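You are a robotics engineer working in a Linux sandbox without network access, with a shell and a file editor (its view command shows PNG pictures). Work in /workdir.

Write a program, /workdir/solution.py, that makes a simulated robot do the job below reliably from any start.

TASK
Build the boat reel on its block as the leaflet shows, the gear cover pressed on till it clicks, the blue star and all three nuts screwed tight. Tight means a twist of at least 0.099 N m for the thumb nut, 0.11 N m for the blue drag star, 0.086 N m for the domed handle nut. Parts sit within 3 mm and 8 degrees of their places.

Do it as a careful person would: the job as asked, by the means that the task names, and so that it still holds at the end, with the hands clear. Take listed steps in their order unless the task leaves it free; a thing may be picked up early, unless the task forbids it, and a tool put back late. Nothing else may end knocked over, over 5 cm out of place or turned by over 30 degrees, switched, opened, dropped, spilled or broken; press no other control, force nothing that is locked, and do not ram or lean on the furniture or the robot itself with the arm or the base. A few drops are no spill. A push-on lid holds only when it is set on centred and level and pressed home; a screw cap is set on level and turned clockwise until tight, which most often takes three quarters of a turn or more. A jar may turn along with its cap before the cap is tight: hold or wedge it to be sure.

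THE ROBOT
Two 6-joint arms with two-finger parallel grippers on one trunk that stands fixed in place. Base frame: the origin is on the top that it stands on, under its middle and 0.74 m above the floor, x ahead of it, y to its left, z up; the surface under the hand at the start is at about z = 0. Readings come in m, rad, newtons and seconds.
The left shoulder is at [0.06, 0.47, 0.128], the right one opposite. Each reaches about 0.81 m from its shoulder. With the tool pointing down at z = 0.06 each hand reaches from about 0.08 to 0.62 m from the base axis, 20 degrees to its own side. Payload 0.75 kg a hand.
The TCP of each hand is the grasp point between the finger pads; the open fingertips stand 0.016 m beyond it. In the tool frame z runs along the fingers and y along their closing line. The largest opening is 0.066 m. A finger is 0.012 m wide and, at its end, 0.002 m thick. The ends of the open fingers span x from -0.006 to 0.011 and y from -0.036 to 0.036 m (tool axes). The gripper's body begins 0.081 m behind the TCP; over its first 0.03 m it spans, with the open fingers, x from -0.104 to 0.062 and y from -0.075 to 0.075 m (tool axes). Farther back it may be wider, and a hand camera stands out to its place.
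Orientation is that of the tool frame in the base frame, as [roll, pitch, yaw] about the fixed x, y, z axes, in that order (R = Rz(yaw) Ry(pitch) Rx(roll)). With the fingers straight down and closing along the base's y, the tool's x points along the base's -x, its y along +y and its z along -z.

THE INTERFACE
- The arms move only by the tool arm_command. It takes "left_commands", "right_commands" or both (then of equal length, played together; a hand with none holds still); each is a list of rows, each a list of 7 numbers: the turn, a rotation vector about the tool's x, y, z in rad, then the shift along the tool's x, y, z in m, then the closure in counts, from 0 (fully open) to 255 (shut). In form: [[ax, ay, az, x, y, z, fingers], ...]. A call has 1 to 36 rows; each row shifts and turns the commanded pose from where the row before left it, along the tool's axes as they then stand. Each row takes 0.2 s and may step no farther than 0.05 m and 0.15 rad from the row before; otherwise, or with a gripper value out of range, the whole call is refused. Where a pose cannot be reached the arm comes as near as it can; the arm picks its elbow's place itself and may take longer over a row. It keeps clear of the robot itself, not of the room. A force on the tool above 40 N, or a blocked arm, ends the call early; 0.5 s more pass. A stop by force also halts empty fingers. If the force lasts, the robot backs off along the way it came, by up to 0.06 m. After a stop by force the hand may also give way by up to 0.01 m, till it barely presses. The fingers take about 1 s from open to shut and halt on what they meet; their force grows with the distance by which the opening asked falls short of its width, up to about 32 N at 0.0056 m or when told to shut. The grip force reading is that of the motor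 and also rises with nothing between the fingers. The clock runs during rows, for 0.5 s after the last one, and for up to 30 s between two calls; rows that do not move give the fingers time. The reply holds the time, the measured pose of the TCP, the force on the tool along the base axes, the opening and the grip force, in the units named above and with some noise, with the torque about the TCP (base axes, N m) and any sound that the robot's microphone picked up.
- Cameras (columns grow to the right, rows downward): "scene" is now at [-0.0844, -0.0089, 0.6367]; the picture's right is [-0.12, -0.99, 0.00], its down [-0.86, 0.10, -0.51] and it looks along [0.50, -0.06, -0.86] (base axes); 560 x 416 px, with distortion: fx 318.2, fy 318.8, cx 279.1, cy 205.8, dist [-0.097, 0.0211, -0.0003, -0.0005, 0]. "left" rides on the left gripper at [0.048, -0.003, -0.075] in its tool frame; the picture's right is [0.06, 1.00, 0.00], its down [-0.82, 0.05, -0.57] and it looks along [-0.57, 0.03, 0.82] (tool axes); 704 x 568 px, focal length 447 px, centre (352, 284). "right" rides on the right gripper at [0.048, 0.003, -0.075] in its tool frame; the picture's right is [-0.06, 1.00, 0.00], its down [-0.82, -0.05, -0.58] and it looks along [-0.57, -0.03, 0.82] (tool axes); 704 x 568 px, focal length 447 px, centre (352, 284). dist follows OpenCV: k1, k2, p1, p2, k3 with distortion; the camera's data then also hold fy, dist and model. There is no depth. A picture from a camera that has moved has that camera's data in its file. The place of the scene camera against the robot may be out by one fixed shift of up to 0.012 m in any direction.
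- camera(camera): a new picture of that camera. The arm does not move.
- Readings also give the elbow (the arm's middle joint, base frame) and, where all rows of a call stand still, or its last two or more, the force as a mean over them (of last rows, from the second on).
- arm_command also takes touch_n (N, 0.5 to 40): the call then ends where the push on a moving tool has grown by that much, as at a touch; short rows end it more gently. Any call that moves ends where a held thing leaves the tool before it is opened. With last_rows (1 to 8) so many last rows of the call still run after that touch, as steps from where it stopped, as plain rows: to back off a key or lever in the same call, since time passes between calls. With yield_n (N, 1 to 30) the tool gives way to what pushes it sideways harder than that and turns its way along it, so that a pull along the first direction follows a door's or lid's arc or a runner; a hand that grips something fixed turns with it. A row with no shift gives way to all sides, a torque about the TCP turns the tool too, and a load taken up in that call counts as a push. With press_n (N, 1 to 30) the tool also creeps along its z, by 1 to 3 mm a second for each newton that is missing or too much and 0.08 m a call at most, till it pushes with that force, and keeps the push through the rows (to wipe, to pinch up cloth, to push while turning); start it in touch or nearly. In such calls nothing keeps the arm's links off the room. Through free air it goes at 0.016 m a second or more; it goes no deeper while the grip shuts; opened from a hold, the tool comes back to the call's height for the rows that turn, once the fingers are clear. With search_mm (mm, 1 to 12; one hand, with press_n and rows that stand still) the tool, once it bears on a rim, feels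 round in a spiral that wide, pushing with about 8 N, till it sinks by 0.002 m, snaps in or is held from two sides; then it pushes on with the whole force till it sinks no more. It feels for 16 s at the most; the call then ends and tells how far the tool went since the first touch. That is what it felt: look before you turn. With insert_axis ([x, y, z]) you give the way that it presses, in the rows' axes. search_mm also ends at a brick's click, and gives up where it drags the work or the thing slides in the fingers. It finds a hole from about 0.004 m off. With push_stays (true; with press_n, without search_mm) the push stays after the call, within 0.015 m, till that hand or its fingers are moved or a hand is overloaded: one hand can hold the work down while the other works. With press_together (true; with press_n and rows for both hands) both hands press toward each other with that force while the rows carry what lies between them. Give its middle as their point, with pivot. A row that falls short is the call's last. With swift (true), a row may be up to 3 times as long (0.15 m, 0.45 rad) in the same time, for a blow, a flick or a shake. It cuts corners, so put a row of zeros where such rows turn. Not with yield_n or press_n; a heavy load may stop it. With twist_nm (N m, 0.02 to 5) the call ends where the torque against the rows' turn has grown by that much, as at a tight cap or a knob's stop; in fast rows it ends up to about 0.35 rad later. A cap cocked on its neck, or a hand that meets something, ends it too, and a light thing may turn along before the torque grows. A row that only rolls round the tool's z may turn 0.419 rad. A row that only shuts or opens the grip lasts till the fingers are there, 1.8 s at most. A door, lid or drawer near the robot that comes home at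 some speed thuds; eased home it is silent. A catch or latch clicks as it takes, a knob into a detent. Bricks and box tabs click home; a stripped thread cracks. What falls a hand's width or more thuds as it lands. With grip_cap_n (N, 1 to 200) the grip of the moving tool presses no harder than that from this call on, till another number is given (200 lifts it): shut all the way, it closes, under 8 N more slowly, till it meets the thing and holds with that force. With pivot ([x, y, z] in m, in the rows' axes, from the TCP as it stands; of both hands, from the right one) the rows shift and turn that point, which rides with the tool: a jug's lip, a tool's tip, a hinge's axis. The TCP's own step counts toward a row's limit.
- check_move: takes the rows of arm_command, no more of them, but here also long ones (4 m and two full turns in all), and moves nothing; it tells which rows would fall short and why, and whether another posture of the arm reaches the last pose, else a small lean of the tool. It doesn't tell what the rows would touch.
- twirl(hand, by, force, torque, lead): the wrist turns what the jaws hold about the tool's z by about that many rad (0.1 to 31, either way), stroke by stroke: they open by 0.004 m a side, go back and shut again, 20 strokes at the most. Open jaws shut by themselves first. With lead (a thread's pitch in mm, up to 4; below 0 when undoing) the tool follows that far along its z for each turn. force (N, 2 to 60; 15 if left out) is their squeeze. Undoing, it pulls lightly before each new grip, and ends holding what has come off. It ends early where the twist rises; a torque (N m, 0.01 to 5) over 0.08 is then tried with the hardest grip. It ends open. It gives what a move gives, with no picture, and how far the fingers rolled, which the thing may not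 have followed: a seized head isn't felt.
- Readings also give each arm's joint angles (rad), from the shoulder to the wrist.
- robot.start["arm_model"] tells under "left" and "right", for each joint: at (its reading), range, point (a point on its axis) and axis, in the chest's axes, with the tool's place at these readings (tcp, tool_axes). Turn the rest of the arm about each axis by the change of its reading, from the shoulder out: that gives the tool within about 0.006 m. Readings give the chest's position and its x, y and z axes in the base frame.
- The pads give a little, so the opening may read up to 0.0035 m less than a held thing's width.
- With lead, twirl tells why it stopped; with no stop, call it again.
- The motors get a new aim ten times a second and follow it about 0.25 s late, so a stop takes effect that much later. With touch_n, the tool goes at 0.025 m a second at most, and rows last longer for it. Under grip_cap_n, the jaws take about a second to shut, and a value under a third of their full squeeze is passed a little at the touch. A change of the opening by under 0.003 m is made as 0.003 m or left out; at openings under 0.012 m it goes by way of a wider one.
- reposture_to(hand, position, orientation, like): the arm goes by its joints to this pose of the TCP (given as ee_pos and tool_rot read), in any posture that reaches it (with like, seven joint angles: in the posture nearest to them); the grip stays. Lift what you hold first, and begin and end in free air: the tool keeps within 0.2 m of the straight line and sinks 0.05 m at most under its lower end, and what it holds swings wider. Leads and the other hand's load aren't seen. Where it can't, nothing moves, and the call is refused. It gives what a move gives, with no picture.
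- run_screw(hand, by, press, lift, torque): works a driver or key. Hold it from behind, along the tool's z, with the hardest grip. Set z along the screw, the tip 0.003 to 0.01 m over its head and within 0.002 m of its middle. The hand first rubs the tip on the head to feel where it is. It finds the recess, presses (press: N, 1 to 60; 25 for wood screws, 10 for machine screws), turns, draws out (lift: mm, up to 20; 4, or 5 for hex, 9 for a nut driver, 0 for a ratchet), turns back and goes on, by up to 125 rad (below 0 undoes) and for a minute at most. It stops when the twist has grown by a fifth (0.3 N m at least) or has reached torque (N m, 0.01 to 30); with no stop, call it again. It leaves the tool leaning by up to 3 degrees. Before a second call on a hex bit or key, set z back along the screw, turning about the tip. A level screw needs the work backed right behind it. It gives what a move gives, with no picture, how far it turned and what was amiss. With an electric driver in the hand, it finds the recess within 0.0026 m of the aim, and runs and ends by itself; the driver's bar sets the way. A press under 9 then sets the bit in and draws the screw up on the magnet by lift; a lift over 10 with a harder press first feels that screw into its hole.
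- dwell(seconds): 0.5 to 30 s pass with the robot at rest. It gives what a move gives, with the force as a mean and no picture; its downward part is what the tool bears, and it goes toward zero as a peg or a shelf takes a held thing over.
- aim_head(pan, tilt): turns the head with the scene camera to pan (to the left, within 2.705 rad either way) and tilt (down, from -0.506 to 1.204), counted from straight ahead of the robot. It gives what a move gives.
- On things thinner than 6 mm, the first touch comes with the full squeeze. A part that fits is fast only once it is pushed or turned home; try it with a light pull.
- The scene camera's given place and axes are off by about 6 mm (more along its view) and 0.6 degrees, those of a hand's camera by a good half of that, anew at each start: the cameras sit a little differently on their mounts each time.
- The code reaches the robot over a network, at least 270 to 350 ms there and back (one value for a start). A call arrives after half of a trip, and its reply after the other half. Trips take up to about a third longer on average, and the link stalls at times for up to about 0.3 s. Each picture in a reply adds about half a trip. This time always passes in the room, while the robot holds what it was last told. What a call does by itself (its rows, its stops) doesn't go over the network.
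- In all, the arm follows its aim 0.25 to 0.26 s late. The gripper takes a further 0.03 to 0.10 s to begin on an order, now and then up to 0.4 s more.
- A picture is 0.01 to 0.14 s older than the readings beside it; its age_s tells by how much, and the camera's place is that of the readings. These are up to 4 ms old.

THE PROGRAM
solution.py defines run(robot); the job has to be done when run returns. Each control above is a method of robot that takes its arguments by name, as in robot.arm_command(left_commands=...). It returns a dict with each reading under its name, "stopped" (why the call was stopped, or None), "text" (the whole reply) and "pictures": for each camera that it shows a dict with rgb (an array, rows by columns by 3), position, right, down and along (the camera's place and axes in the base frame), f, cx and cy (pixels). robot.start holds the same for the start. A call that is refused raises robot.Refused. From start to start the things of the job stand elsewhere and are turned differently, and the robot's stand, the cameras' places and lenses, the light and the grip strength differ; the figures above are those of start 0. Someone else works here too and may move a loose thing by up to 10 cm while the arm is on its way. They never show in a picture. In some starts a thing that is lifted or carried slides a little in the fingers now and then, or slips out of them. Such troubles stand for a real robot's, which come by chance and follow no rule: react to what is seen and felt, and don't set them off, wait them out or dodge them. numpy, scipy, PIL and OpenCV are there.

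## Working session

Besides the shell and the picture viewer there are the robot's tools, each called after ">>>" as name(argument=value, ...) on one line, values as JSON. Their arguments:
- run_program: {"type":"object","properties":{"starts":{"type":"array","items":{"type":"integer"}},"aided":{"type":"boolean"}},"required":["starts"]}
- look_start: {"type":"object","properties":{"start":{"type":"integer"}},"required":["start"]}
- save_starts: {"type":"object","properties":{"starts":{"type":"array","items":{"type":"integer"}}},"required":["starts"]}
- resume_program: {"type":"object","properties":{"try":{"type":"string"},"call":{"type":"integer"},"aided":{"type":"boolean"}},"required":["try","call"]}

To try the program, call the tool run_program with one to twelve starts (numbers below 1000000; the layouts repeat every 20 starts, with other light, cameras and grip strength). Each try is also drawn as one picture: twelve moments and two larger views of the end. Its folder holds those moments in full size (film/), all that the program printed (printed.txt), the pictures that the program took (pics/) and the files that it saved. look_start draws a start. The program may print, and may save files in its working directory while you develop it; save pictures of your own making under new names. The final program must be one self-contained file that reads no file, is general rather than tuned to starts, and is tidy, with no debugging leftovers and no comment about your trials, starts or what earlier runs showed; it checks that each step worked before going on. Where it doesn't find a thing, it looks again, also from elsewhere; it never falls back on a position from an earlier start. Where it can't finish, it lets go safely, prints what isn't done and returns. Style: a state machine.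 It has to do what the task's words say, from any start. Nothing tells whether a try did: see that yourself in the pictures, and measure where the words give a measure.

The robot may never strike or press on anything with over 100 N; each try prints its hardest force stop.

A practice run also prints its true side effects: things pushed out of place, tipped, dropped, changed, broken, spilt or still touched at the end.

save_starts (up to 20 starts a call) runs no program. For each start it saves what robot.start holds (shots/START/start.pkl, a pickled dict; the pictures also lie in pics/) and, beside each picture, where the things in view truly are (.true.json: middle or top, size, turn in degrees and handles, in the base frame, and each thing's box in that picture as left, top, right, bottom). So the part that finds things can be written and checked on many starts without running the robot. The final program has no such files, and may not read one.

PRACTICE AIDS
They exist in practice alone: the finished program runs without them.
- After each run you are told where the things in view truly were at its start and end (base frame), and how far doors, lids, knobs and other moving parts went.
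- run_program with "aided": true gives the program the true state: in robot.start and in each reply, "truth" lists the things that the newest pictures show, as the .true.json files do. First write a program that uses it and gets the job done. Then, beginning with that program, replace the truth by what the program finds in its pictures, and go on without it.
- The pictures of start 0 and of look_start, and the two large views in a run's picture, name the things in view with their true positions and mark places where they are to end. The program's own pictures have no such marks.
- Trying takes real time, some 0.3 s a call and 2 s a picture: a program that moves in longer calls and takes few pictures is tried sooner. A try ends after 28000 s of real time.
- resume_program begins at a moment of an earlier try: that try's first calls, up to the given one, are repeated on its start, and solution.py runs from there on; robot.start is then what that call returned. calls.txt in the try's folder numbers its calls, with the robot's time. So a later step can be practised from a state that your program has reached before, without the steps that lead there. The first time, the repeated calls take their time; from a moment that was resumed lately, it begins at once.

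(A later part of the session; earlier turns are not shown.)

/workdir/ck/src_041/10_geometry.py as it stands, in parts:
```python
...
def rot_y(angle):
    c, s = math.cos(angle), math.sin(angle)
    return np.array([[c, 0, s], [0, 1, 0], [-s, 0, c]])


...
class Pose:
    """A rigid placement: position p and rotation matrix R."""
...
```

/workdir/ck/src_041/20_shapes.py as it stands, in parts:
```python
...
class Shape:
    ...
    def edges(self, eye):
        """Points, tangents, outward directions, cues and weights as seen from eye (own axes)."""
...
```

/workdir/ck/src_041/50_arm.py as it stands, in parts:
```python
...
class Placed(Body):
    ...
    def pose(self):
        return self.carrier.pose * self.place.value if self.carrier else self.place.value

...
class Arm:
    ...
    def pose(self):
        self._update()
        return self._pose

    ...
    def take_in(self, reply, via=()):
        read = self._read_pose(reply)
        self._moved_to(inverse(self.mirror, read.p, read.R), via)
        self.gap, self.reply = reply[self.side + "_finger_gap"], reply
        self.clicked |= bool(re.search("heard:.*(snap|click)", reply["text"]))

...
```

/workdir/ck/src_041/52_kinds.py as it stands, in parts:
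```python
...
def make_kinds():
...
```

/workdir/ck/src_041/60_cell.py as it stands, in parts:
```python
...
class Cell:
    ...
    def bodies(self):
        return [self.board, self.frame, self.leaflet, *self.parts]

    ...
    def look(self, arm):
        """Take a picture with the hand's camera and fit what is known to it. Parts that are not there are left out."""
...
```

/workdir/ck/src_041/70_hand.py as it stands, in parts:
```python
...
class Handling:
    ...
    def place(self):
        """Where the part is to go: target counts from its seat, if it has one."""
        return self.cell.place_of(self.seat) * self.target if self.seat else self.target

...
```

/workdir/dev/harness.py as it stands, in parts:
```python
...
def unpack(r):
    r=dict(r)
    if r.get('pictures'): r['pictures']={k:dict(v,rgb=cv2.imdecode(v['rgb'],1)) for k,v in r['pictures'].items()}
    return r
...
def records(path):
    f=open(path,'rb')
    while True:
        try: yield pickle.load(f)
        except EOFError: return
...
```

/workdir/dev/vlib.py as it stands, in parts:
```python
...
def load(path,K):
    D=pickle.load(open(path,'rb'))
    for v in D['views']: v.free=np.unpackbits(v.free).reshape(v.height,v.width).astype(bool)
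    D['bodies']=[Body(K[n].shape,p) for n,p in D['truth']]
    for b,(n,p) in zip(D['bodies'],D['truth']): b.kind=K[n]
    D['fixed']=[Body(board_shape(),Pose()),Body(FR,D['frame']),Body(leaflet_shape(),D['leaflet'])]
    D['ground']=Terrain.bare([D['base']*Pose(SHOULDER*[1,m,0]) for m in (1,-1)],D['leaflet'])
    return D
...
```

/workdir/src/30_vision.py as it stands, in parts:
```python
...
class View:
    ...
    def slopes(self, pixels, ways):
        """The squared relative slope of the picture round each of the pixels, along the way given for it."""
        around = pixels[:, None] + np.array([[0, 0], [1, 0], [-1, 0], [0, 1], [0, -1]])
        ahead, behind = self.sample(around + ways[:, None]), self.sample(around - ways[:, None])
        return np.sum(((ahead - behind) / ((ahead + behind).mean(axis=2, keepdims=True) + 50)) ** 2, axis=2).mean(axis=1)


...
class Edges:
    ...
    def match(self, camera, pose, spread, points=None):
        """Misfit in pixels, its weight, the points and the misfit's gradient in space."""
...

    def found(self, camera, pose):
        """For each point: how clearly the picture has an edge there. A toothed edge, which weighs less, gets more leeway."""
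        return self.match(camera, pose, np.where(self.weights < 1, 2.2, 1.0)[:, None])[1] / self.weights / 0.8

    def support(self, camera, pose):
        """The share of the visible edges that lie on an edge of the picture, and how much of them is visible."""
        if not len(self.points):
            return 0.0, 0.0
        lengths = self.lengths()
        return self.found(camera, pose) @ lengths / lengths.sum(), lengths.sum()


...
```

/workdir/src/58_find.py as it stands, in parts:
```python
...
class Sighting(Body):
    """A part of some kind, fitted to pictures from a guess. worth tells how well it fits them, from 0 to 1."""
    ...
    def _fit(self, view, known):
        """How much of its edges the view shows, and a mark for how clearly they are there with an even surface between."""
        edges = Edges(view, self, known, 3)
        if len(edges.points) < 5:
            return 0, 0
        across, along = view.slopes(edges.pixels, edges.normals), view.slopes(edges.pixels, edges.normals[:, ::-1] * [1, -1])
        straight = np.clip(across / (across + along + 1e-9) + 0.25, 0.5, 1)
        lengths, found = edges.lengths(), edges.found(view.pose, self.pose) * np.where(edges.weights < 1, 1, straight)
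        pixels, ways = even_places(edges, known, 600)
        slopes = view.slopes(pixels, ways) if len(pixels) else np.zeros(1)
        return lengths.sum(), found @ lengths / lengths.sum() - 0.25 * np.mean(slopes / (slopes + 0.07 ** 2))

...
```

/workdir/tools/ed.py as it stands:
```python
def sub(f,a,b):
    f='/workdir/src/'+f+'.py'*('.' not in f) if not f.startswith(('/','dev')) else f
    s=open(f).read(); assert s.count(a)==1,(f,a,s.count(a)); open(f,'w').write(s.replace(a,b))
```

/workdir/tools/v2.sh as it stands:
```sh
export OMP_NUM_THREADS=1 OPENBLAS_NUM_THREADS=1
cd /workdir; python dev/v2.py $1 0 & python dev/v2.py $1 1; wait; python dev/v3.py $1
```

```bash
cd /workdir; python - <<'E'
import sys; sys.path.insert(0,'tools')
from ed import sub
sub('30_vision.py','''    def found(self, camera, pose):
        """For each point: how clearly the picture has an edge there. A toothed edge, which weighs less, gets more leeway."""
        return self.match(camera, pose, np.where(self.weights < 1, 2.2, 1.0)[:, None])[1] / self.weights / 0.8
''','''    def jaggedness(self):
        """For each point: the share of the picture's change there that runs along the edge, not across it."""
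        across, along = (self.view.slopes(self.pixels, ways) for ways in (self.normals, self.normals[:, ::-1] * [1, -1]))
        return along / (across + along + 1e-9)

    def found(self, camera, pose):
        """For each point: how clearly the picture has an edge there. A gear's rim, which weighs less, may be jagged."""
        close, near = (self.match(camera, pose, spread)[1] / self.weights / 0.8 for spread in (1.0, 2.2))
        return np.maximum(close, near * np.clip(5 * self.jaggedness() - 0.5, 0, 1) * (self.weights < 1))
''')
sub('58_find.py','''        across, along = view.slopes(edges.pixels, edges.normals), view.slopes(edges.pixels, edges.normals[:, ::-1] * [1, -1])
        straight = np.clip(across / (across + along + 1e-9) + 0.25, 0.5, 1)
        lengths, found = edges.lengths(), edges.found(view.pose, self.pose) * np.where(edges.weights < 1, 1, straight)
''','''        straight = np.where(edges.weights < 1, 1, np.clip(1.25 - edges.jaggedness(), 0.5, 1))
        lengths, found = edges.lengths(), edges.found(view.pose, self.pose) * straight
''')
E
bash tools/v2.sh b
```

```text
pinion 73 clear 65 worth [0.   0.   0.   0.   0.   0.   0.5  0.57] median 0.80 | wrong: [('70', 'pinion', 0, 0.6), ('61', 'pinion', 90, 0.57), ('28', 'pinion', 0, 0.56), ('79', 'pinion', 90, 0.56)]
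   not clear: [('28', 3, None, [0.56, 1.87]), ('70', 2, [0.57, 2.16], [0.53, 1.02]), ('70', 3, None, [0.6, 2.88]), ('77', 3, None, [0.5, 0.76]), ('128', 2, None, [0.48, 0.67]), ('20', 2, None, None), ('20', 3, [0.5, 0.76], [0.34, -1.33]), ('68', 3, None, [0.47, 0.29])]
thumb nut 61 clear 49 worth [0.   0.   0.66 0.66 0.7  0.7  0.71 0.73] median 0.81 | wrong: [('24', 'thumb nut', 1, 0.86), ('128', 'thumb nut', 0, 0.84), ('64', 'thumb nut', 1, 0.83), ('12', 'thumb nut', 91, 0.82)]
   not clear: [('12', 2, None, [0.82, 8.6]), ('23', 2, [0.73, 8.5], [0.79, 4.89]), ('28', 2, [0.71, 10.42], [0.68, 6.96]), ('46', 2, [0.74, 6.49], [0.75, 3.62]), ('64', 2, [0.78, 13.42], [0.83, 11.17]), ('70', 2, [0.66, 7.01], [0.72, 4.0]), ('72', 2, None, [0.75, 9.55]), ('128', 2, [0.66, 6.22], [0.84, 9.11]), ('24', 2, [0.75, 11.72], [0.86, 11.94]), ('30', 2, [0.7, 7.6], [0.61, 4.85]), ('48', 2, [0.78, 9.92], [0.78, 8.03]), ('68', 2, [0.7, 7.44], [0.68, 5.79])]
sleeve 28 clear 26 worth [0.   0.   0.81 0.81 0.82 0.83 0.83 0.84] median 0.86 | wrong: [('27', 'domed nut', 91, 0.6), ('63', 'domed nut', 90, 0.54), ('26', 'domed nut', 90, 0.52), ('21', 'sleeve', 90, 0.5)]
   not clear: [('57', 2, None, [0.28, -2.54]), ('72', 2, None, None)]
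domed nut 35 clear 35 worth [0.65 0.65 0.68 0.69 0.69 0.69 0.69 0.71] median 0.74 | wrong: [('30', 'domed nut', 90, 0.59), ('22', 'domed nut', 90, 0.58), ('70', 'domed nut', 90, 0.58), ('63', 'sleeve', 0, 0.57)]
   not clear: []
phantoms 508 [0.81 0.81 0.8  0.8  0.8  0.8  0.8  0.8  0.79 0.79] [0.55 0.73] evidence [5.14 5.1  4.86 4.82 4.66 4.62 4.61 4.57 4.5  4.46]
pinion evidence [3.27 5.05 5.32]
```

```bash
cd /workdir; cat > dev/v5.py <<'E'
"""Both ways round of a thumb nut in the close views of a pick, starting from the right and from the wrong belief."""
import sys,re,copy; sys.path.insert(0,'/workdir/dev')
import lib, harness
from lib import *
class Fake:
    def camera(s,camera): return s.reply
K=make_kinds(); kind=K['thumb nut']; FL=Pose([0,0,kind.height],rot_y(math.pi)); out=[]; ims=[]
for d in sorted(glob.glob('/workdir/runs/03[247]_start*'))[int(sys.argv[1])::2]:
    log=open(d+'/log.txt').read(); L=None
    for m in re.finditer(r'^PICK thumb nut (\w+) t=\d+ call (\d+).*from \[(.*?)\] tilt (\d+)\n((?:  .*\n)*)(\w+)',log,re.M):
        if m[6]!='CARRY': continue
        n0=int(m[2]); L=L or [l for l in harness.records(d+'/rec.pkl') if l[0]!='note']; res=[]
        for wrong in (0,1):
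            try: j=pickle.load(open(f'{d}/ck{n0}.pkl','rb'))
            except Exception: break
            cell=j.cell; f=Fake()
            for p in cell.parts: p.kind=K[p.kind.name]; p.shape=p.kind.shape
            part=min([p for p in cell.parts if p.kind is kind],key=lambda p:np.linalg.norm((p.pose.p*1e3-np.array(m[3].split(),float))[:2]))
            if wrong: part.place.value=part.place.value*FL
            for a in cell.arms: a.robot=f
            k=0
            for name,kw,r in L[n0+1:]:
                if name=='camera':
                    if kw['camera']=='scene': continue
                    f.reply=harness.unpack(r); v=cell.look([a for a in cell.arms if a.side==kw['camera']][0]); k+=1
                    known=[b for b in cell.bodies() if b is not part]
                    F=[Sighting(kind,p,False,[v],known) for p in (part.pose,part.pose*FL)][::1-2*wrong]
                    res.append([F[0].worth,F[0].evidence,F[1].worth,F[1].evidence,v.support[part][0]])
                    if k==3: break
                elif 'left_ee_pos' in r:
                    for a in cell.arms:
                        if a.side+'_commands' in kw or kw.get('hand')==a.side: a.take_in(r)
        if len(res)==6: out.append((d.split('/')[-1],n0,int(m[4]),np.array(res)))
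pickle.dump(out,open(f'/workdir/ck/v5_{sys.argv[1]}.pkl','wb'))
E
cat > dev/v6.py <<'E'
import pickle,numpy as np
np.set_printoptions(precision=2,suppress=True,linewidth=200)
R=sum((pickle.load(open(f'/workdir/ck/v5_{k}.pkl','rb')) for k in (0,1)),[])
for name,lo,hi in (('up',-1,30),('lying',60,120),('flipped',150,181)):
    r=[x for x in R if lo<x[2]<hi]; A=np.array([x[3] for x in r]); print(name,len(r))
    for k in range(6):
        print('  ','wrong belief' if k>2 else 'right belief','look',k%3,'dworth',np.sort(A[:,k,0]-A[:,k,2])[:4],'%.2f'%np.median(A[:,k,0]-A[:,k,2]),'devid',np.sort(A[:,k,1]-A[:,k,3])[:4],'%.1f'%np.median(A[:,k,1]-A[:,k,3]),'support',np.percentile(A[:,k,4],[0,50,100]))
E
export OMP_NUM_THREADS=1 OPENBLAS_NUM_THREADS=1; time (python dev/v5.py 0 & python dev/v5.py 1; wait); python dev/v6.py
```

```text
up 84
   right belief look 0 dworth [0.18 0.2  0.23 0.23] 0.31 devid [6.07 7.61 8.67 8.71] 14.6 support [0.75 0.84 0.95]
   right belief look 1 dworth [0.17 0.2  0.21 0.22] 0.32 devid [7.81 8.43 8.47 9.14] 17.7 support [0.68 0.84 0.94]
   right belief look 2 dworth [0.18 0.2  0.2  0.22] 0.35 devid [8.01 8.08 9.8  9.93] 20.4 support [0.75 0.86 0.92]
   wrong belief look 0 dworth [0.19 0.21 0.22 0.23] 0.32 devid [5.85 8.45 8.49 9.05] 14.7 support [0.38 0.49 0.66]
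   wrong belief look 1 dworth [0.19 0.21 0.21 0.21] 0.30 devid [7.98 8.41 8.77 9.11] 16.8 support [0.38 0.49 0.63]
   wrong belief look 2 dworth [0.18 0.19 0.19 0.21] 0.31 devid [7.74 8.49 9.01 9.44] 18.7 support [0.39 0.49 0.77]
lying 28
   right belief look 0 dworth [0.05 0.09 0.18 0.21] 0.29 devid [2.95 3.9  7.62 7.9 ] 11.1 support [0.5  0.82 0.93]
   right belief look 1 dworth [0.01 0.05 0.18 0.19] 0.30 devid [0.73 3.23 8.43 8.56] 13.5 support [0.49 0.83 0.95]
   right belief look 2 dworth [0.07 0.15 0.18 0.18] 0.30 devid [4.57 8.   9.03 9.34] 16.0 support [0.48 0.86 0.95]
   wrong belief look 0 dworth [-0.03  0.1   0.2   0.21] 0.29 devid [-0.26  4.66  7.68  8.26] 11.0 support [0.39 0.51 0.69]
   wrong belief look 1 dworth [-0.01  0.02  0.16  0.17] 0.30 devid [1.14 1.15 7.66 8.16] 14.1 support [0.36 0.53 0.66]
   wrong belief look 2 dworth [-0.13  0.09  0.15  0.18] 0.32 devid [-3.89  5.74  8.2   9.19] 17.0 support [0.38 0.51 0.69]
flipped 11
   right belief look 0 dworth [0.15 0.25 0.28 0.3 ] 0.35 devid [ 9.99 15.08 18.42 18.99] 22.6 support [0.51 0.82 0.91]
   right belief look 1 dworth [0.21 0.25 0.29 0.29] 0.32 devid [11.32 13.69 14.89 16.61] 19.8 support [0.76 0.87 0.89]
   right belief look 2 dworth [0.05 0.13 0.14 0.18] 0.23 devid [2.   6.   6.51 8.4 ] 11.2 support [0.82 0.88 0.93]
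   wrong belief look 0 dworth [-0.1   0.11  0.28  0.28] 0.35 devid [-5.55  8.86 17.81 18.24] 22.4 support [0.34 0.49 0.8 ]
   wrong belief look 1 dworth [-0.17  0.04  0.17  0.27] 0.29 devid [-10.67   4.25   8.78  14.28] 16.8 support [0.42 0.53 0.8 ]
   wrong belief look 2 dworth [-0.13  0.05  0.11  0.13] 0.18 devid [-8.35  1.96  5.5   6.82] 9.0 support [0.48 0.59 0.79]
real	2m4.555s
user	3m57.260s
sys	0m5.318s
```

```bash
cd /workdir; ls; ls src ck tools dev; wc -l src/*; diff -r src ck/src_041
```

```text
ck
dev
pics
runs
shots
solution.py
src
start0
tools
ck:
built_038.py
cal.pkl
f1.pkl
f2.pkl
follow0.pkl
follow12.pkl
follow3.pkl
follow4.pkl
follow6.pkl
follow7.pkl
g1.pkl
g2.pkl
m1.txt
m2.txt
nut_above.pkl
p1.txt
p2.txt
plate.pkl
plate_above.pkl
rp
solution_038.py
solution_041.py
spool.pkl
spool_above.pkl
src_032
src_034
src_038
src_041
stiff.pkl
v2_a_0.pkl
v2_a_1.pkl
v2_b_0.pkl
v2_b_1.pkl
v2_base_0.pkl
v2_base_1.pkl
v5_0.pkl
v5_1.pkl
views

dev:
__pycache__
ba.py
body.pkl
d1.pkl
d2.pkl
d3.pkl
d4.pkl
d5.pkl
d6.pkl
fit1.py
fit2.py
fit3.py
fit5.py
fit_fingers.py
harness.py
job.py
job_full.py
job_search.py
kin.py
lib.py
mkviews.py
model0.py
model1.py
reach.pkl
replay.py
seg.py
stub.py
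sv.py
t1.py
t10.py
t11.py
t12.py
t13.py
t2.py
t3.py
t4.py
t5.py
t6.py
t7.py
t8.py
t9.py
t_body.py
t_ease.py
t_fake.py
t_far.py
t_find.py
t_moved.py
t_plan.py
t_relock.py
t_spots.py
t_why.py
track.py
truthpose.py
v1.py
v2.py
v3.py
v4.py
v5.py
v6.py
views.py
vlib.py
x1.py
x2.py
x3.py
xlib.py

src:
00_head.py
10_geometry.py
20_shapes.py
30_vision.py
35_parts.py
40_belief.py
50_arm.py
52_kinds.py
55_plan.py
58_find.py
60_cell.py
65_search.py
70_hand.py
80_job.py
doc.txt

tools:
L.py
Z.py
build.py
eases.py
ed.py
ends.py
inhand.py
lowers.py
mont.py
press.py
rec.py
sink.py
stiff.py
strokes.py
tr.py
truth.py
v2.sh
    17 src/00_head.py
    79 src/10_geometry.py
   126 src/20_shapes.py
   171 src/30_vision.py
   127 src/35_parts.py
   118 src/40_belief.py
   321 src/50_arm.py
   158 src/52_kinds.py
   250 src/55_plan.py
   135 src/58_find.py
   201 src/60_cell.py
   145 src/65_search.py
   348 src/70_hand.py
   204 src/80_job.py
     7 src/doc.txt
  2407 total
diff -r src/30_vision.py ck/src_041/30_vision.py
3c3
< FINE_PIXELS, GLARE = 0.8, 245
---
> FINE_PIXELS = 0.8
82,83c82
<         glaring = view.sample(pixels[None])[0].min(axis=1) > GLARE
<         self.index = np.flatnonzero(view.shows(pixels, depth) & (weights > 0) & ~glaring)
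---
>         self.index = np.flatnonzero(view.shows(pixels, depth) & (weights > 0))
145,154d143
<     def jaggedness(self):
<         """For each point: the share of the picture's change there that runs along the edge, not across it."""
<         across, along = (self.view.slopes(self.pixels, ways) for ways in (self.normals, self.normals[:, ::-1] * [1, -1]))
<         return along / (across + along + 1e-9)
< 
<     def found(self, camera, pose):
<         """For each point: how clearly the picture has an edge there. A gear's rim, which weighs less, may be jagged."""
<         close, near = (self.match(camera, pose, spread)[1] / self.weights / 0.8 for spread in (1.0, 2.2))
<         return np.maximum(close, near * np.clip(5 * self.jaggedness() - 0.5, 0, 1) * (self.weights < 1))
< 
160c149
<         return self.found(camera, pose) @ lengths / lengths.sum(), lengths.sum()
---
>         return self.match(camera, pose, 1.0)[1] / self.weights @ lengths / lengths.sum() / 0.8, lengths.sum()
diff -r src/58_find.py ck/src_041/58_find.py
81,82c81,83
<         straight = np.where(edges.weights < 1, 1, np.clip(1.25 - edges.jaggedness(), 0.5, 1))
<         lengths, found = edges.lengths(), edges.found(view.pose, self.pose) * straight
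---
>         across, along = view.slopes(edges.pixels, edges.normals), view.slopes(edges.pixels, edges.normals[:, ::-1] * [1, -1])
>         lengths, found = edges.lengths(), edges.match(view.pose, self.pose, 1.0)[1] / edges.weights / 0.8
>         found *= np.clip(across / (across + along + 1e-9) + 0.25, 0.5, 1)
```

```bash
cd /workdir; cat src/58_find.py src/65_search.py
```

```text
# ---------------------------------------------------------------- recognising parts

LIKELY, FAINT = 0.6, 0.45


def edge_tensor(rgb):
    """The products xx, xy and yy of the picture's relative slopes."""
    rgb = rgb.astype(np.float32)
    brightness = cv2.blur(rgb.mean(axis=2), (5, 5))[..., None] + 25
    dx, dy = (cv2.Sobel(rgb, -1, x, 1 - x) / 8 / brightness for x in (1, 0))
    return np.stack([(dx * dx).sum(axis=2), (dx * dy).sum(axis=2), (dy * dy).sum(axis=2)], axis=-1)


def spots_in(view, terrain):
    """How bold, and where, edges run in more than one direction, apart from what stands on the terrain. The boldest come first."""
    grid = np.stack(np.meshgrid(np.arange(1.5, view.width, 4), np.arange(1.5, view.height, 4)), axis=-1)
    ground = view.on_level(grid.reshape(-1, 2), 0.0)
    bare = ~terrain.covers(view.pose.p, ground) & (np.linalg.norm(ground - view.pose.p, axis=1) < 0.42)
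    bare &= np.linalg.norm(np.abs(view.on_level(grid.reshape(-1, 2), BOARD_TOP)[:, :2]) - BOARD_HALF, axis=1) > 9 * MM
    bare = cv2.resize(bare.reshape(grid.shape[:2]).astype(np.uint8), (view.width, view.height), interpolation=cv2.INTER_NEAREST)
    tensor = edge_tensor(view.rgb)
    tensor *= (cv2.erode(bare & view.free, disc(3)) / (tensor[..., 0] + tensor[..., 2] + 0.12 ** 2))[..., None]
    scale = 4 * MM * view.f / view.pose.p[2]
    xx, xy, yy = cv2.GaussianBlur(tensor, (0, 0), scale).transpose(2, 0, 1)
    bold = (xx + yy) / 2 - np.hypot((xx - yy) / 2, xy)
    peaks = np.argwhere((bold >= cv2.dilate(bold, disc(round(2.5 * scale)))) & (bold > 0.03))
    return sorted(((bold[v, u], np.array([u, v], float)) for v, u in peaks), key=lambda spot: -spot[0])


def restings(kind, turns, point, terrain):
    """How a part with one of these orientations can rest near point: its middle's height, its orientation and
    whether it is tipped off a step."""
    around = arc(0, 0, kind.radius + 5 * MM, 0, 345, 24) @ np.eye(2, 3)
    uphill, skin = terrain.height(point + around) @ around, kind.shape.skin[::5] - kind.middle
    tries = [(0, 0)]
    if np.linalg.norm(uphill) > 1e-5:
        tries += [(1, 0), (-1, 0)] + [(0, tip) for tip in (12, 24, 36) if kind.radius > 12 * MM]
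    poses = {}
    for (k, turn), (slide, tip) in itertools.product(enumerate(turns), tries):
        R = rot(np.cross(unit(uphill), UP) * tip * DEG) @ turn
        points = skin @ R.T + slide * (kind.radius + 5 * MM) * unit(uphill)
        height = (terrain.height(point + points) - points[:, 2]).max()
        poses[k, tip, round(height / (2 * MM))] = height, R, tip > 0
    return list(poses.values())


def even_places(edges, known, count):
    """Pixels on a body's bare surface, away from its edges, each with a way along which the picture should not change."""
    view, body = edges.view, edges.body
    some = slice(None, None, len(body.shape.skin) // count + 1)
    points, walls = body.pose(body.shape.skin[some]), body.shape.walls[some]
    pixels, depth = view.project(points)
    bare = view.shows(pixels, depth) & ~np.any([other.hides(view.pose.p, points, -0.5 * MM) for other in (body, *known)], axis=0)
    bare &= np.linalg.norm(pixels[:, None] - edges.pixels, axis=2).min(axis=1, initial=np.inf) > 3.5
    up = unit(view.project(points + 0.1 * MM * body.pose.R[:, 2])[0] - pixels)
    return np.vstack([pixels[bare], pixels[bare & ~walls]]), np.vstack([up[bare], up[bare & ~walls, ::-1] * [1, -1]])


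class Sighting(Body):
    """A part of some kind, fitted to pictures from a guess. worth tells how well it fits them, from 0 to 1."""

    def __init__(self, kind, pose, tipped, views, known):
        belief, views = Belief(), [copy.copy(view) for view in views]
        body = Placed(belief, kind.shape, pose, spread(1.5, 5 if tipped else 0.7, 3 if tipped else 0.4, 5))
        cameras = [Placed(belief, None, view.pose, spread(0.8, 0.1)) for view in views]
        for view, camera in zip(views, cameras):
            belief.absorb(view, camera, [body], known, widest=3)
        super().__init__(kind.shape, body.pose)
        for view, camera in zip(views, cameras):
            view.pose = camera.pose
        self.kind, self.tipped, self.middle = kind, tipped, self.pose(kind.middle)
        lengths, marks = np.array([self._fit(view, known) for view in views]).T
        self.worth = marks @ lengths / (lengths.sum() + 1) * self._colour_fit(views[0])
        self.evidence = (self.worth - FAINT) * lengths.sum() / len(views)

    def _fit(self, view, known):
        """How much of its edges the view shows, and a mark for how clearly they are there with an even surface between."""
        edges = Edges(view, self, known, 3)
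        if len(edges.points) < 5:
            return 0, 0
        straight = np.where(edges.weights < 1, 1, np.clip(1.25 - edges.jaggedness(), 0.5, 1))
        lengths, found = edges.lengths(), edges.found(view.pose, self.pose) * straight
        pixels, ways = even_places(edges, known, 600)
        slopes = view.slopes(pixels, ways) if len(pixels) else np.zeros(1)
        return lengths.sum(), found @ lengths / lengths.sum() - 0.25 * np.mean(slopes / (slopes + 0.07 ** 2))

    def _colour_fit(self, view):
        pixels, depth = view.project(self.pose(self.shape.skin[::7]))
        shown = view.shows(pixels, depth)
        if shown.mean() < 0.6:
            return 0.0
        brass = np.percentile(colour_cues(view.sample(pixels[shown][None])[0])[:, BRASS], 65)
        lack = {BRASS: 0.18 - brass, LIGHT: brass - 0.15, DARK: brass - 0.15}.get(self.kind.colour, 0)
        return float(np.clip(1 - 4 * lack, 0, 1))

    def differs(self, other):
        """Whether the other is another kind of part, or one that points another way."""
        along = self.pose.R[:, 2] @ other.pose.R[:, 2]
        return other.kind is not self.kind or (abs(along) if self.kind.two_ended else along) < 0.8

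    def rests_on(self, terrain):
        """Whether it neither floats nor sticks in other things."""
        points = self.pose(self.shape.skin[::3])
        return (points[:, 2] - terrain.height(points, 1)).min() < 3 * MM and np.mean(points[:, 2] < terrain.height(points) - 2 * MM) < 0.2


def sightings(kind, pixel, views, terrain, known):
    """The ways in which a part of this kind could be what the first view shows near that pixel."""
    view, half, reach = views[0], 56, 22
    point = view.on_level(pixel, terrain.height(view.on_level(pixel, BOARD_TOP)) + kind.middle[2])
    zoom = min(17 * np.linalg.norm(point - view.pose.p) / (kind.size * view.f), 1.5)
    patch = cv2.getRectSubPix(view.rgb, (round((2 * half + 1) / zoom),) * 2, tuple(pixel))
    tensor, angles = edge_tensor(cv2.resize(patch, (2 * half + 1,) * 2, interpolation=cv2.INTER_AREA)), np.arange(8) * math.pi / 8
    across = np.maximum(tensor @ np.array([np.cos(angles) ** 2, np.sin(2 * angles), np.sin(angles) ** 2], np.float32), 0)
    maps = across / (across + 0.05 ** 2) * (across / (tensor[..., :1] + tensor[..., 2:] + 1e-9)) ** 3
    windows = sliding_window_view(cv2.GaussianBlur(maps, (0, 0), 0.7), (2 * reach + 1,) * 2, axis=(0, 1))

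    def responses(pixels, ways):
        """For each shift of the pixels: how clearly the picture changes there along the ways."""
        u, v = np.clip(np.round((pixels - pixel) * zoom).astype(int) + half - reach, 0, 2 * (half - reach)).T
        return windows[v, u, np.round(np.arctan2(ways[:, 1], ways[:, 0]) * 8 / math.pi).astype(int) % 8]

    found = []
    for turns in kind.ways():
        guesses = []
        for height, R, tipped in restings(kind, turns, point, terrain):
            edges = Edges(view, Body(kind.shape, Pose(view.on_level(pixel, height) - R @ kind.middle, R)), reach=0)
            lengths, uneven = edges.lengths(), responses(*even_places(edges, (), 200))
            scores = (np.tensordot(lengths, responses(edges.pixels, edges.normals), 1) / (lengths.sum() + 2 / zoom)
                      - 0.5 * uneven.sum(axis=0) / (len(uneven) + 3))
            shift = (np.array(np.unravel_index(np.argmax(scores), scores.shape)[::-1]) - reach) / zoom
            guesses.append((scores.max(), Pose(view.on_level(pixel + shift, height) - R @ kind.middle, R), tipped))
        guesses.sort(key=lambda guess: -guess[0])
        found += [Sighting(kind, pose, tipped, views, known) for score, pose, tipped in guesses[:4] if score > 0.22]
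    return [sighting for sighting in found if sighting.rests_on(terrain)]
# ---------------------------------------------------------------- searching the table

def clear_best(found):
    """The best of the sightings at one place, if it is good and no different one comes near it."""
    best = max(found, key=lambda sighting: sighting.evidence, default=None)
    if best and best.worth > LIKELY and all(other.evidence < 0.55 * best.evidence for other in found if best.differs(other)):
        return best
    return None


class Search:
    """Looks for the parts that are missing: where they are expected, then wherever something stands out."""

    def __init__(self, cell, near=None, thorough=False):
        self.cell, self.near, self.thorough, self.terrain = cell, near, thorough, cell.terrain()
        self.views, self.seen, self.leads, self.places, self.examined = [], [], [], [], []
        x, y = np.meshgrid(np.arange(-0.32, 0.24, 0.01), np.arange(-0.46, 0.461, 0.01), indexing="ij")
        self.grid = np.stack([x, y, 0 * x], axis=-1)
        self.grid[..., 2] = np.minimum(self.terrain.height(self.grid), BOARD_TOP) + 8 * MM
        self.chances = self.chance(self.grid)

    def chance(self, points):
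        """How likely a part is to lie at the points."""
        chance = np.exp(-np.linalg.norm(np.maximum(np.abs(points[..., :2]) - BOARD_HALF - 0.05, 0), axis=-1) / 0.04)
        if self.near is not None:
            chance += 20 * np.exp(-np.sum((points - self.near)[..., :2] ** 2, axis=-1) / (2 * 0.07 ** 2))
        return chance * (self.terrain.height(points) < 0.17) * (self.cell.base.inv()(points)[..., 0] > -0.04)

    def chosen(self):
        """The sightings that account best for the missing parts, one at each place."""
        options = [[max((s for s in found if s.kind is kind and s.worth > LIKELY), key=lambda s: s.evidence, default=None)
                    for kind in self.cell.missing] for found in self.places]
        values = np.array([[s.evidence if s else 0 for s in row] for row in options]).reshape(len(options), len(self.cell.missing))
        values *= values > 0.5 * values.max(axis=1, keepdims=True, initial=0)
        return [options[i][j] for i, j in zip(*linear_sum_assignment(-values)) if values[i, j] > 0]

    def note(self, found, views):
        """Keep the sightings at one place, and see what stands out beside it."""
        if any(sighting.worth > LIKELY for sighting in found):
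            self.places.append(found)
            self.terrain = self.cell.terrain(more=self.chosen())
            self.leads += [(bold, point, view) for view in views for bold, _, point in self.spots(view)[:12]]

    def study(self, view):
        """Note which places a picture shows, and what in it is worth a closer look."""
        shown = np.linalg.norm(self.grid - view.pose.p, axis=-1) < 0.35
        for shift in ((8, 0, 0), (-8, 0, 0), (0, 8, 0), (0, -8, 0)):
            shown &= view.shows(*view.project(self.grid + np.array(shift) * MM))
        self.seen.append((view.pose.p, shown))
        self.leads += [(bold, point, view) for bold, _, point in self.spots(view)[:12]]
        self.views = self.views[-11:] + [view]

    def unseen(self):
        """For each place of the grid, the chance that a part lies there and has not been in view."""
        chances = self.chances.copy()
        for eye, shown in self.seen:
            chances[shown] *= np.where(self.terrain.covers(eye, self.grid[shown]), 1, 0.03)
        return chances

    def spots(self, view):
        """Boldness, pixel and place of what stands out. A thorough search looks on top of known things as well."""
        spots = spots_in(view, Terrain(self.cell.ground, []) if self.thorough else self.terrain)
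        return [(bold, pixel, view.on_level(pixel, self.terrain.height(view.on_level(pixel, BOARD_TOP)) * 0.5 + BOARD_TOP))
                for bold, pixel in spots]

    def peek(self, point, distance, shun=()):
        view = self.cell.peek(point, distance, self.terrain, [view.pose.p for view in shun])
        if view:
            self.study(view)
        return view

    def lacks(self, kind):
        """Whether a part of this kind is missing and not clearly sighted yet."""
        return self.cell.missing.count(kind) > [best.kind for best in map(clear_best, self.places) if best].count(kind)

    def expect(self, kind, host, places):
        """See whether a part is at one of these places on the host, which lie close together."""
        point, known = (host.pose * places[0])(kind.middle), self.cell.bodies()
        around = point + kind.size / 2 * np.vstack([np.eye(3), -np.eye(3)])
        views = sorted((view for view in self.views if view.shows(*view.project(around)).all()),
                       key=lambda view: np.linalg.norm(view.pose.p - point))[:2]
        for peeks in range(3):
            poses = [host.pose * place for place in places if len(views) == 2]
            fits = [(Sighting(kind, pose, self.near is not None, views, known), pose) for pose in poses]
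            found = [sighting for sighting, pose in fits if abs(sighting.pose.p[2] - pose.p[2]) < SEATED]
            if clear_best(found) or peeks == 2:
                return self.note(found, [])
            views = [view for view in [self.peek(point, NEAR, views[:1])] if view] + views[:1]

    def follow(self, point, source):
        """Look closely at a place, from several sides if need be."""
        views, found, known = [source], [], [*self.cell.bodies(), *self.chosen()]
        kinds = [kind for kind in dict.fromkeys(self.cell.missing) if self.lacks(kind)]
        aim, best = point, None
        for _ in range(3):
            view = self.peek(aim, NEAR, views)
            if not view:
                break
            views.insert(0, view)
            found = [Sighting(old.kind, old.pose, old.tipped, views[:3], known) for old in found if old.worth > FAINT]
            pixels = [pixel for _, pixel, place in self.spots(view) if np.linalg.norm((place - aim)[:2]) < 0.025]
            for pixel in pixels[:3]:
                if not clear_best(found):
                    found += [sighting for kind in kinds for sighting in sightings(kind, pixel, views[:3], self.terrain, known)]
                best = max(found, key=lambda sighting: sighting.evidence, default=None)
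                found = [sighting for sighting in found if np.linalg.norm(sighting.middle - best.middle) < best.kind.size]
            if not best or best.worth < FAINT or clear_best(found):
                break
            aim = best.middle
        self.examined.append((point, 4 * MM if clear_best(found) else 12 * MM))
        self.note(found, views)

    def next_lead(self, least):
        """The best lead of at least that boldness that nothing accounts for yet."""
        chosen, here = self.chosen(), self.cell.working.pose.p

        def is_open(point, view):
            beyond = point + 0.03 * unit(point - view.pose.p)
            return (self.chance(point) > 0.03 and all(np.linalg.norm((point - place)[:2]) > reach for place, reach in self.examined)
                    and not any(sighting.hides(view.pose.p, beyond[None], 3 * MM)[0] for sighting in chosen))

        self.leads = [lead for lead in self.leads if is_open(*lead[1:])]
        return max((lead for lead in self.leads if lead[0] > least), default=None,
                   key=lambda lead: lead[0] - 0.5 * np.linalg.norm(lead[1] - here) + 0.02 * self.chance(lead[1]))

    def run(self):
        """Go on till all missing parts are found or nothing is left to look at, and take in what is found."""
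        for _ in range(60):
            if len(self.chosen()) == len(self.cell.missing):
                break
            lead = self.next_lead(0.09)
            if not lead:
                unseen = self.unseen()
                around = cv2.GaussianBlur(unseen, (0, 0), 4, borderType=cv2.BORDER_CONSTANT)
                if around.max() > 0.04:
                    point = self.grid[np.unravel_index(np.argmax(around * unseen ** 0.1), around.shape)]
                    self.chances[np.linalg.norm(self.grid - point, axis=-1) < 0.025] *= 0.3
                    self.peek(point, FAR, self.views)
                    continue
                lead = self.next_lead(0.05)
            if not lead:
                break
            self.follow(*lead[1:])
        for sighting in self.chosen():
            self.cell.add(sighting)
```

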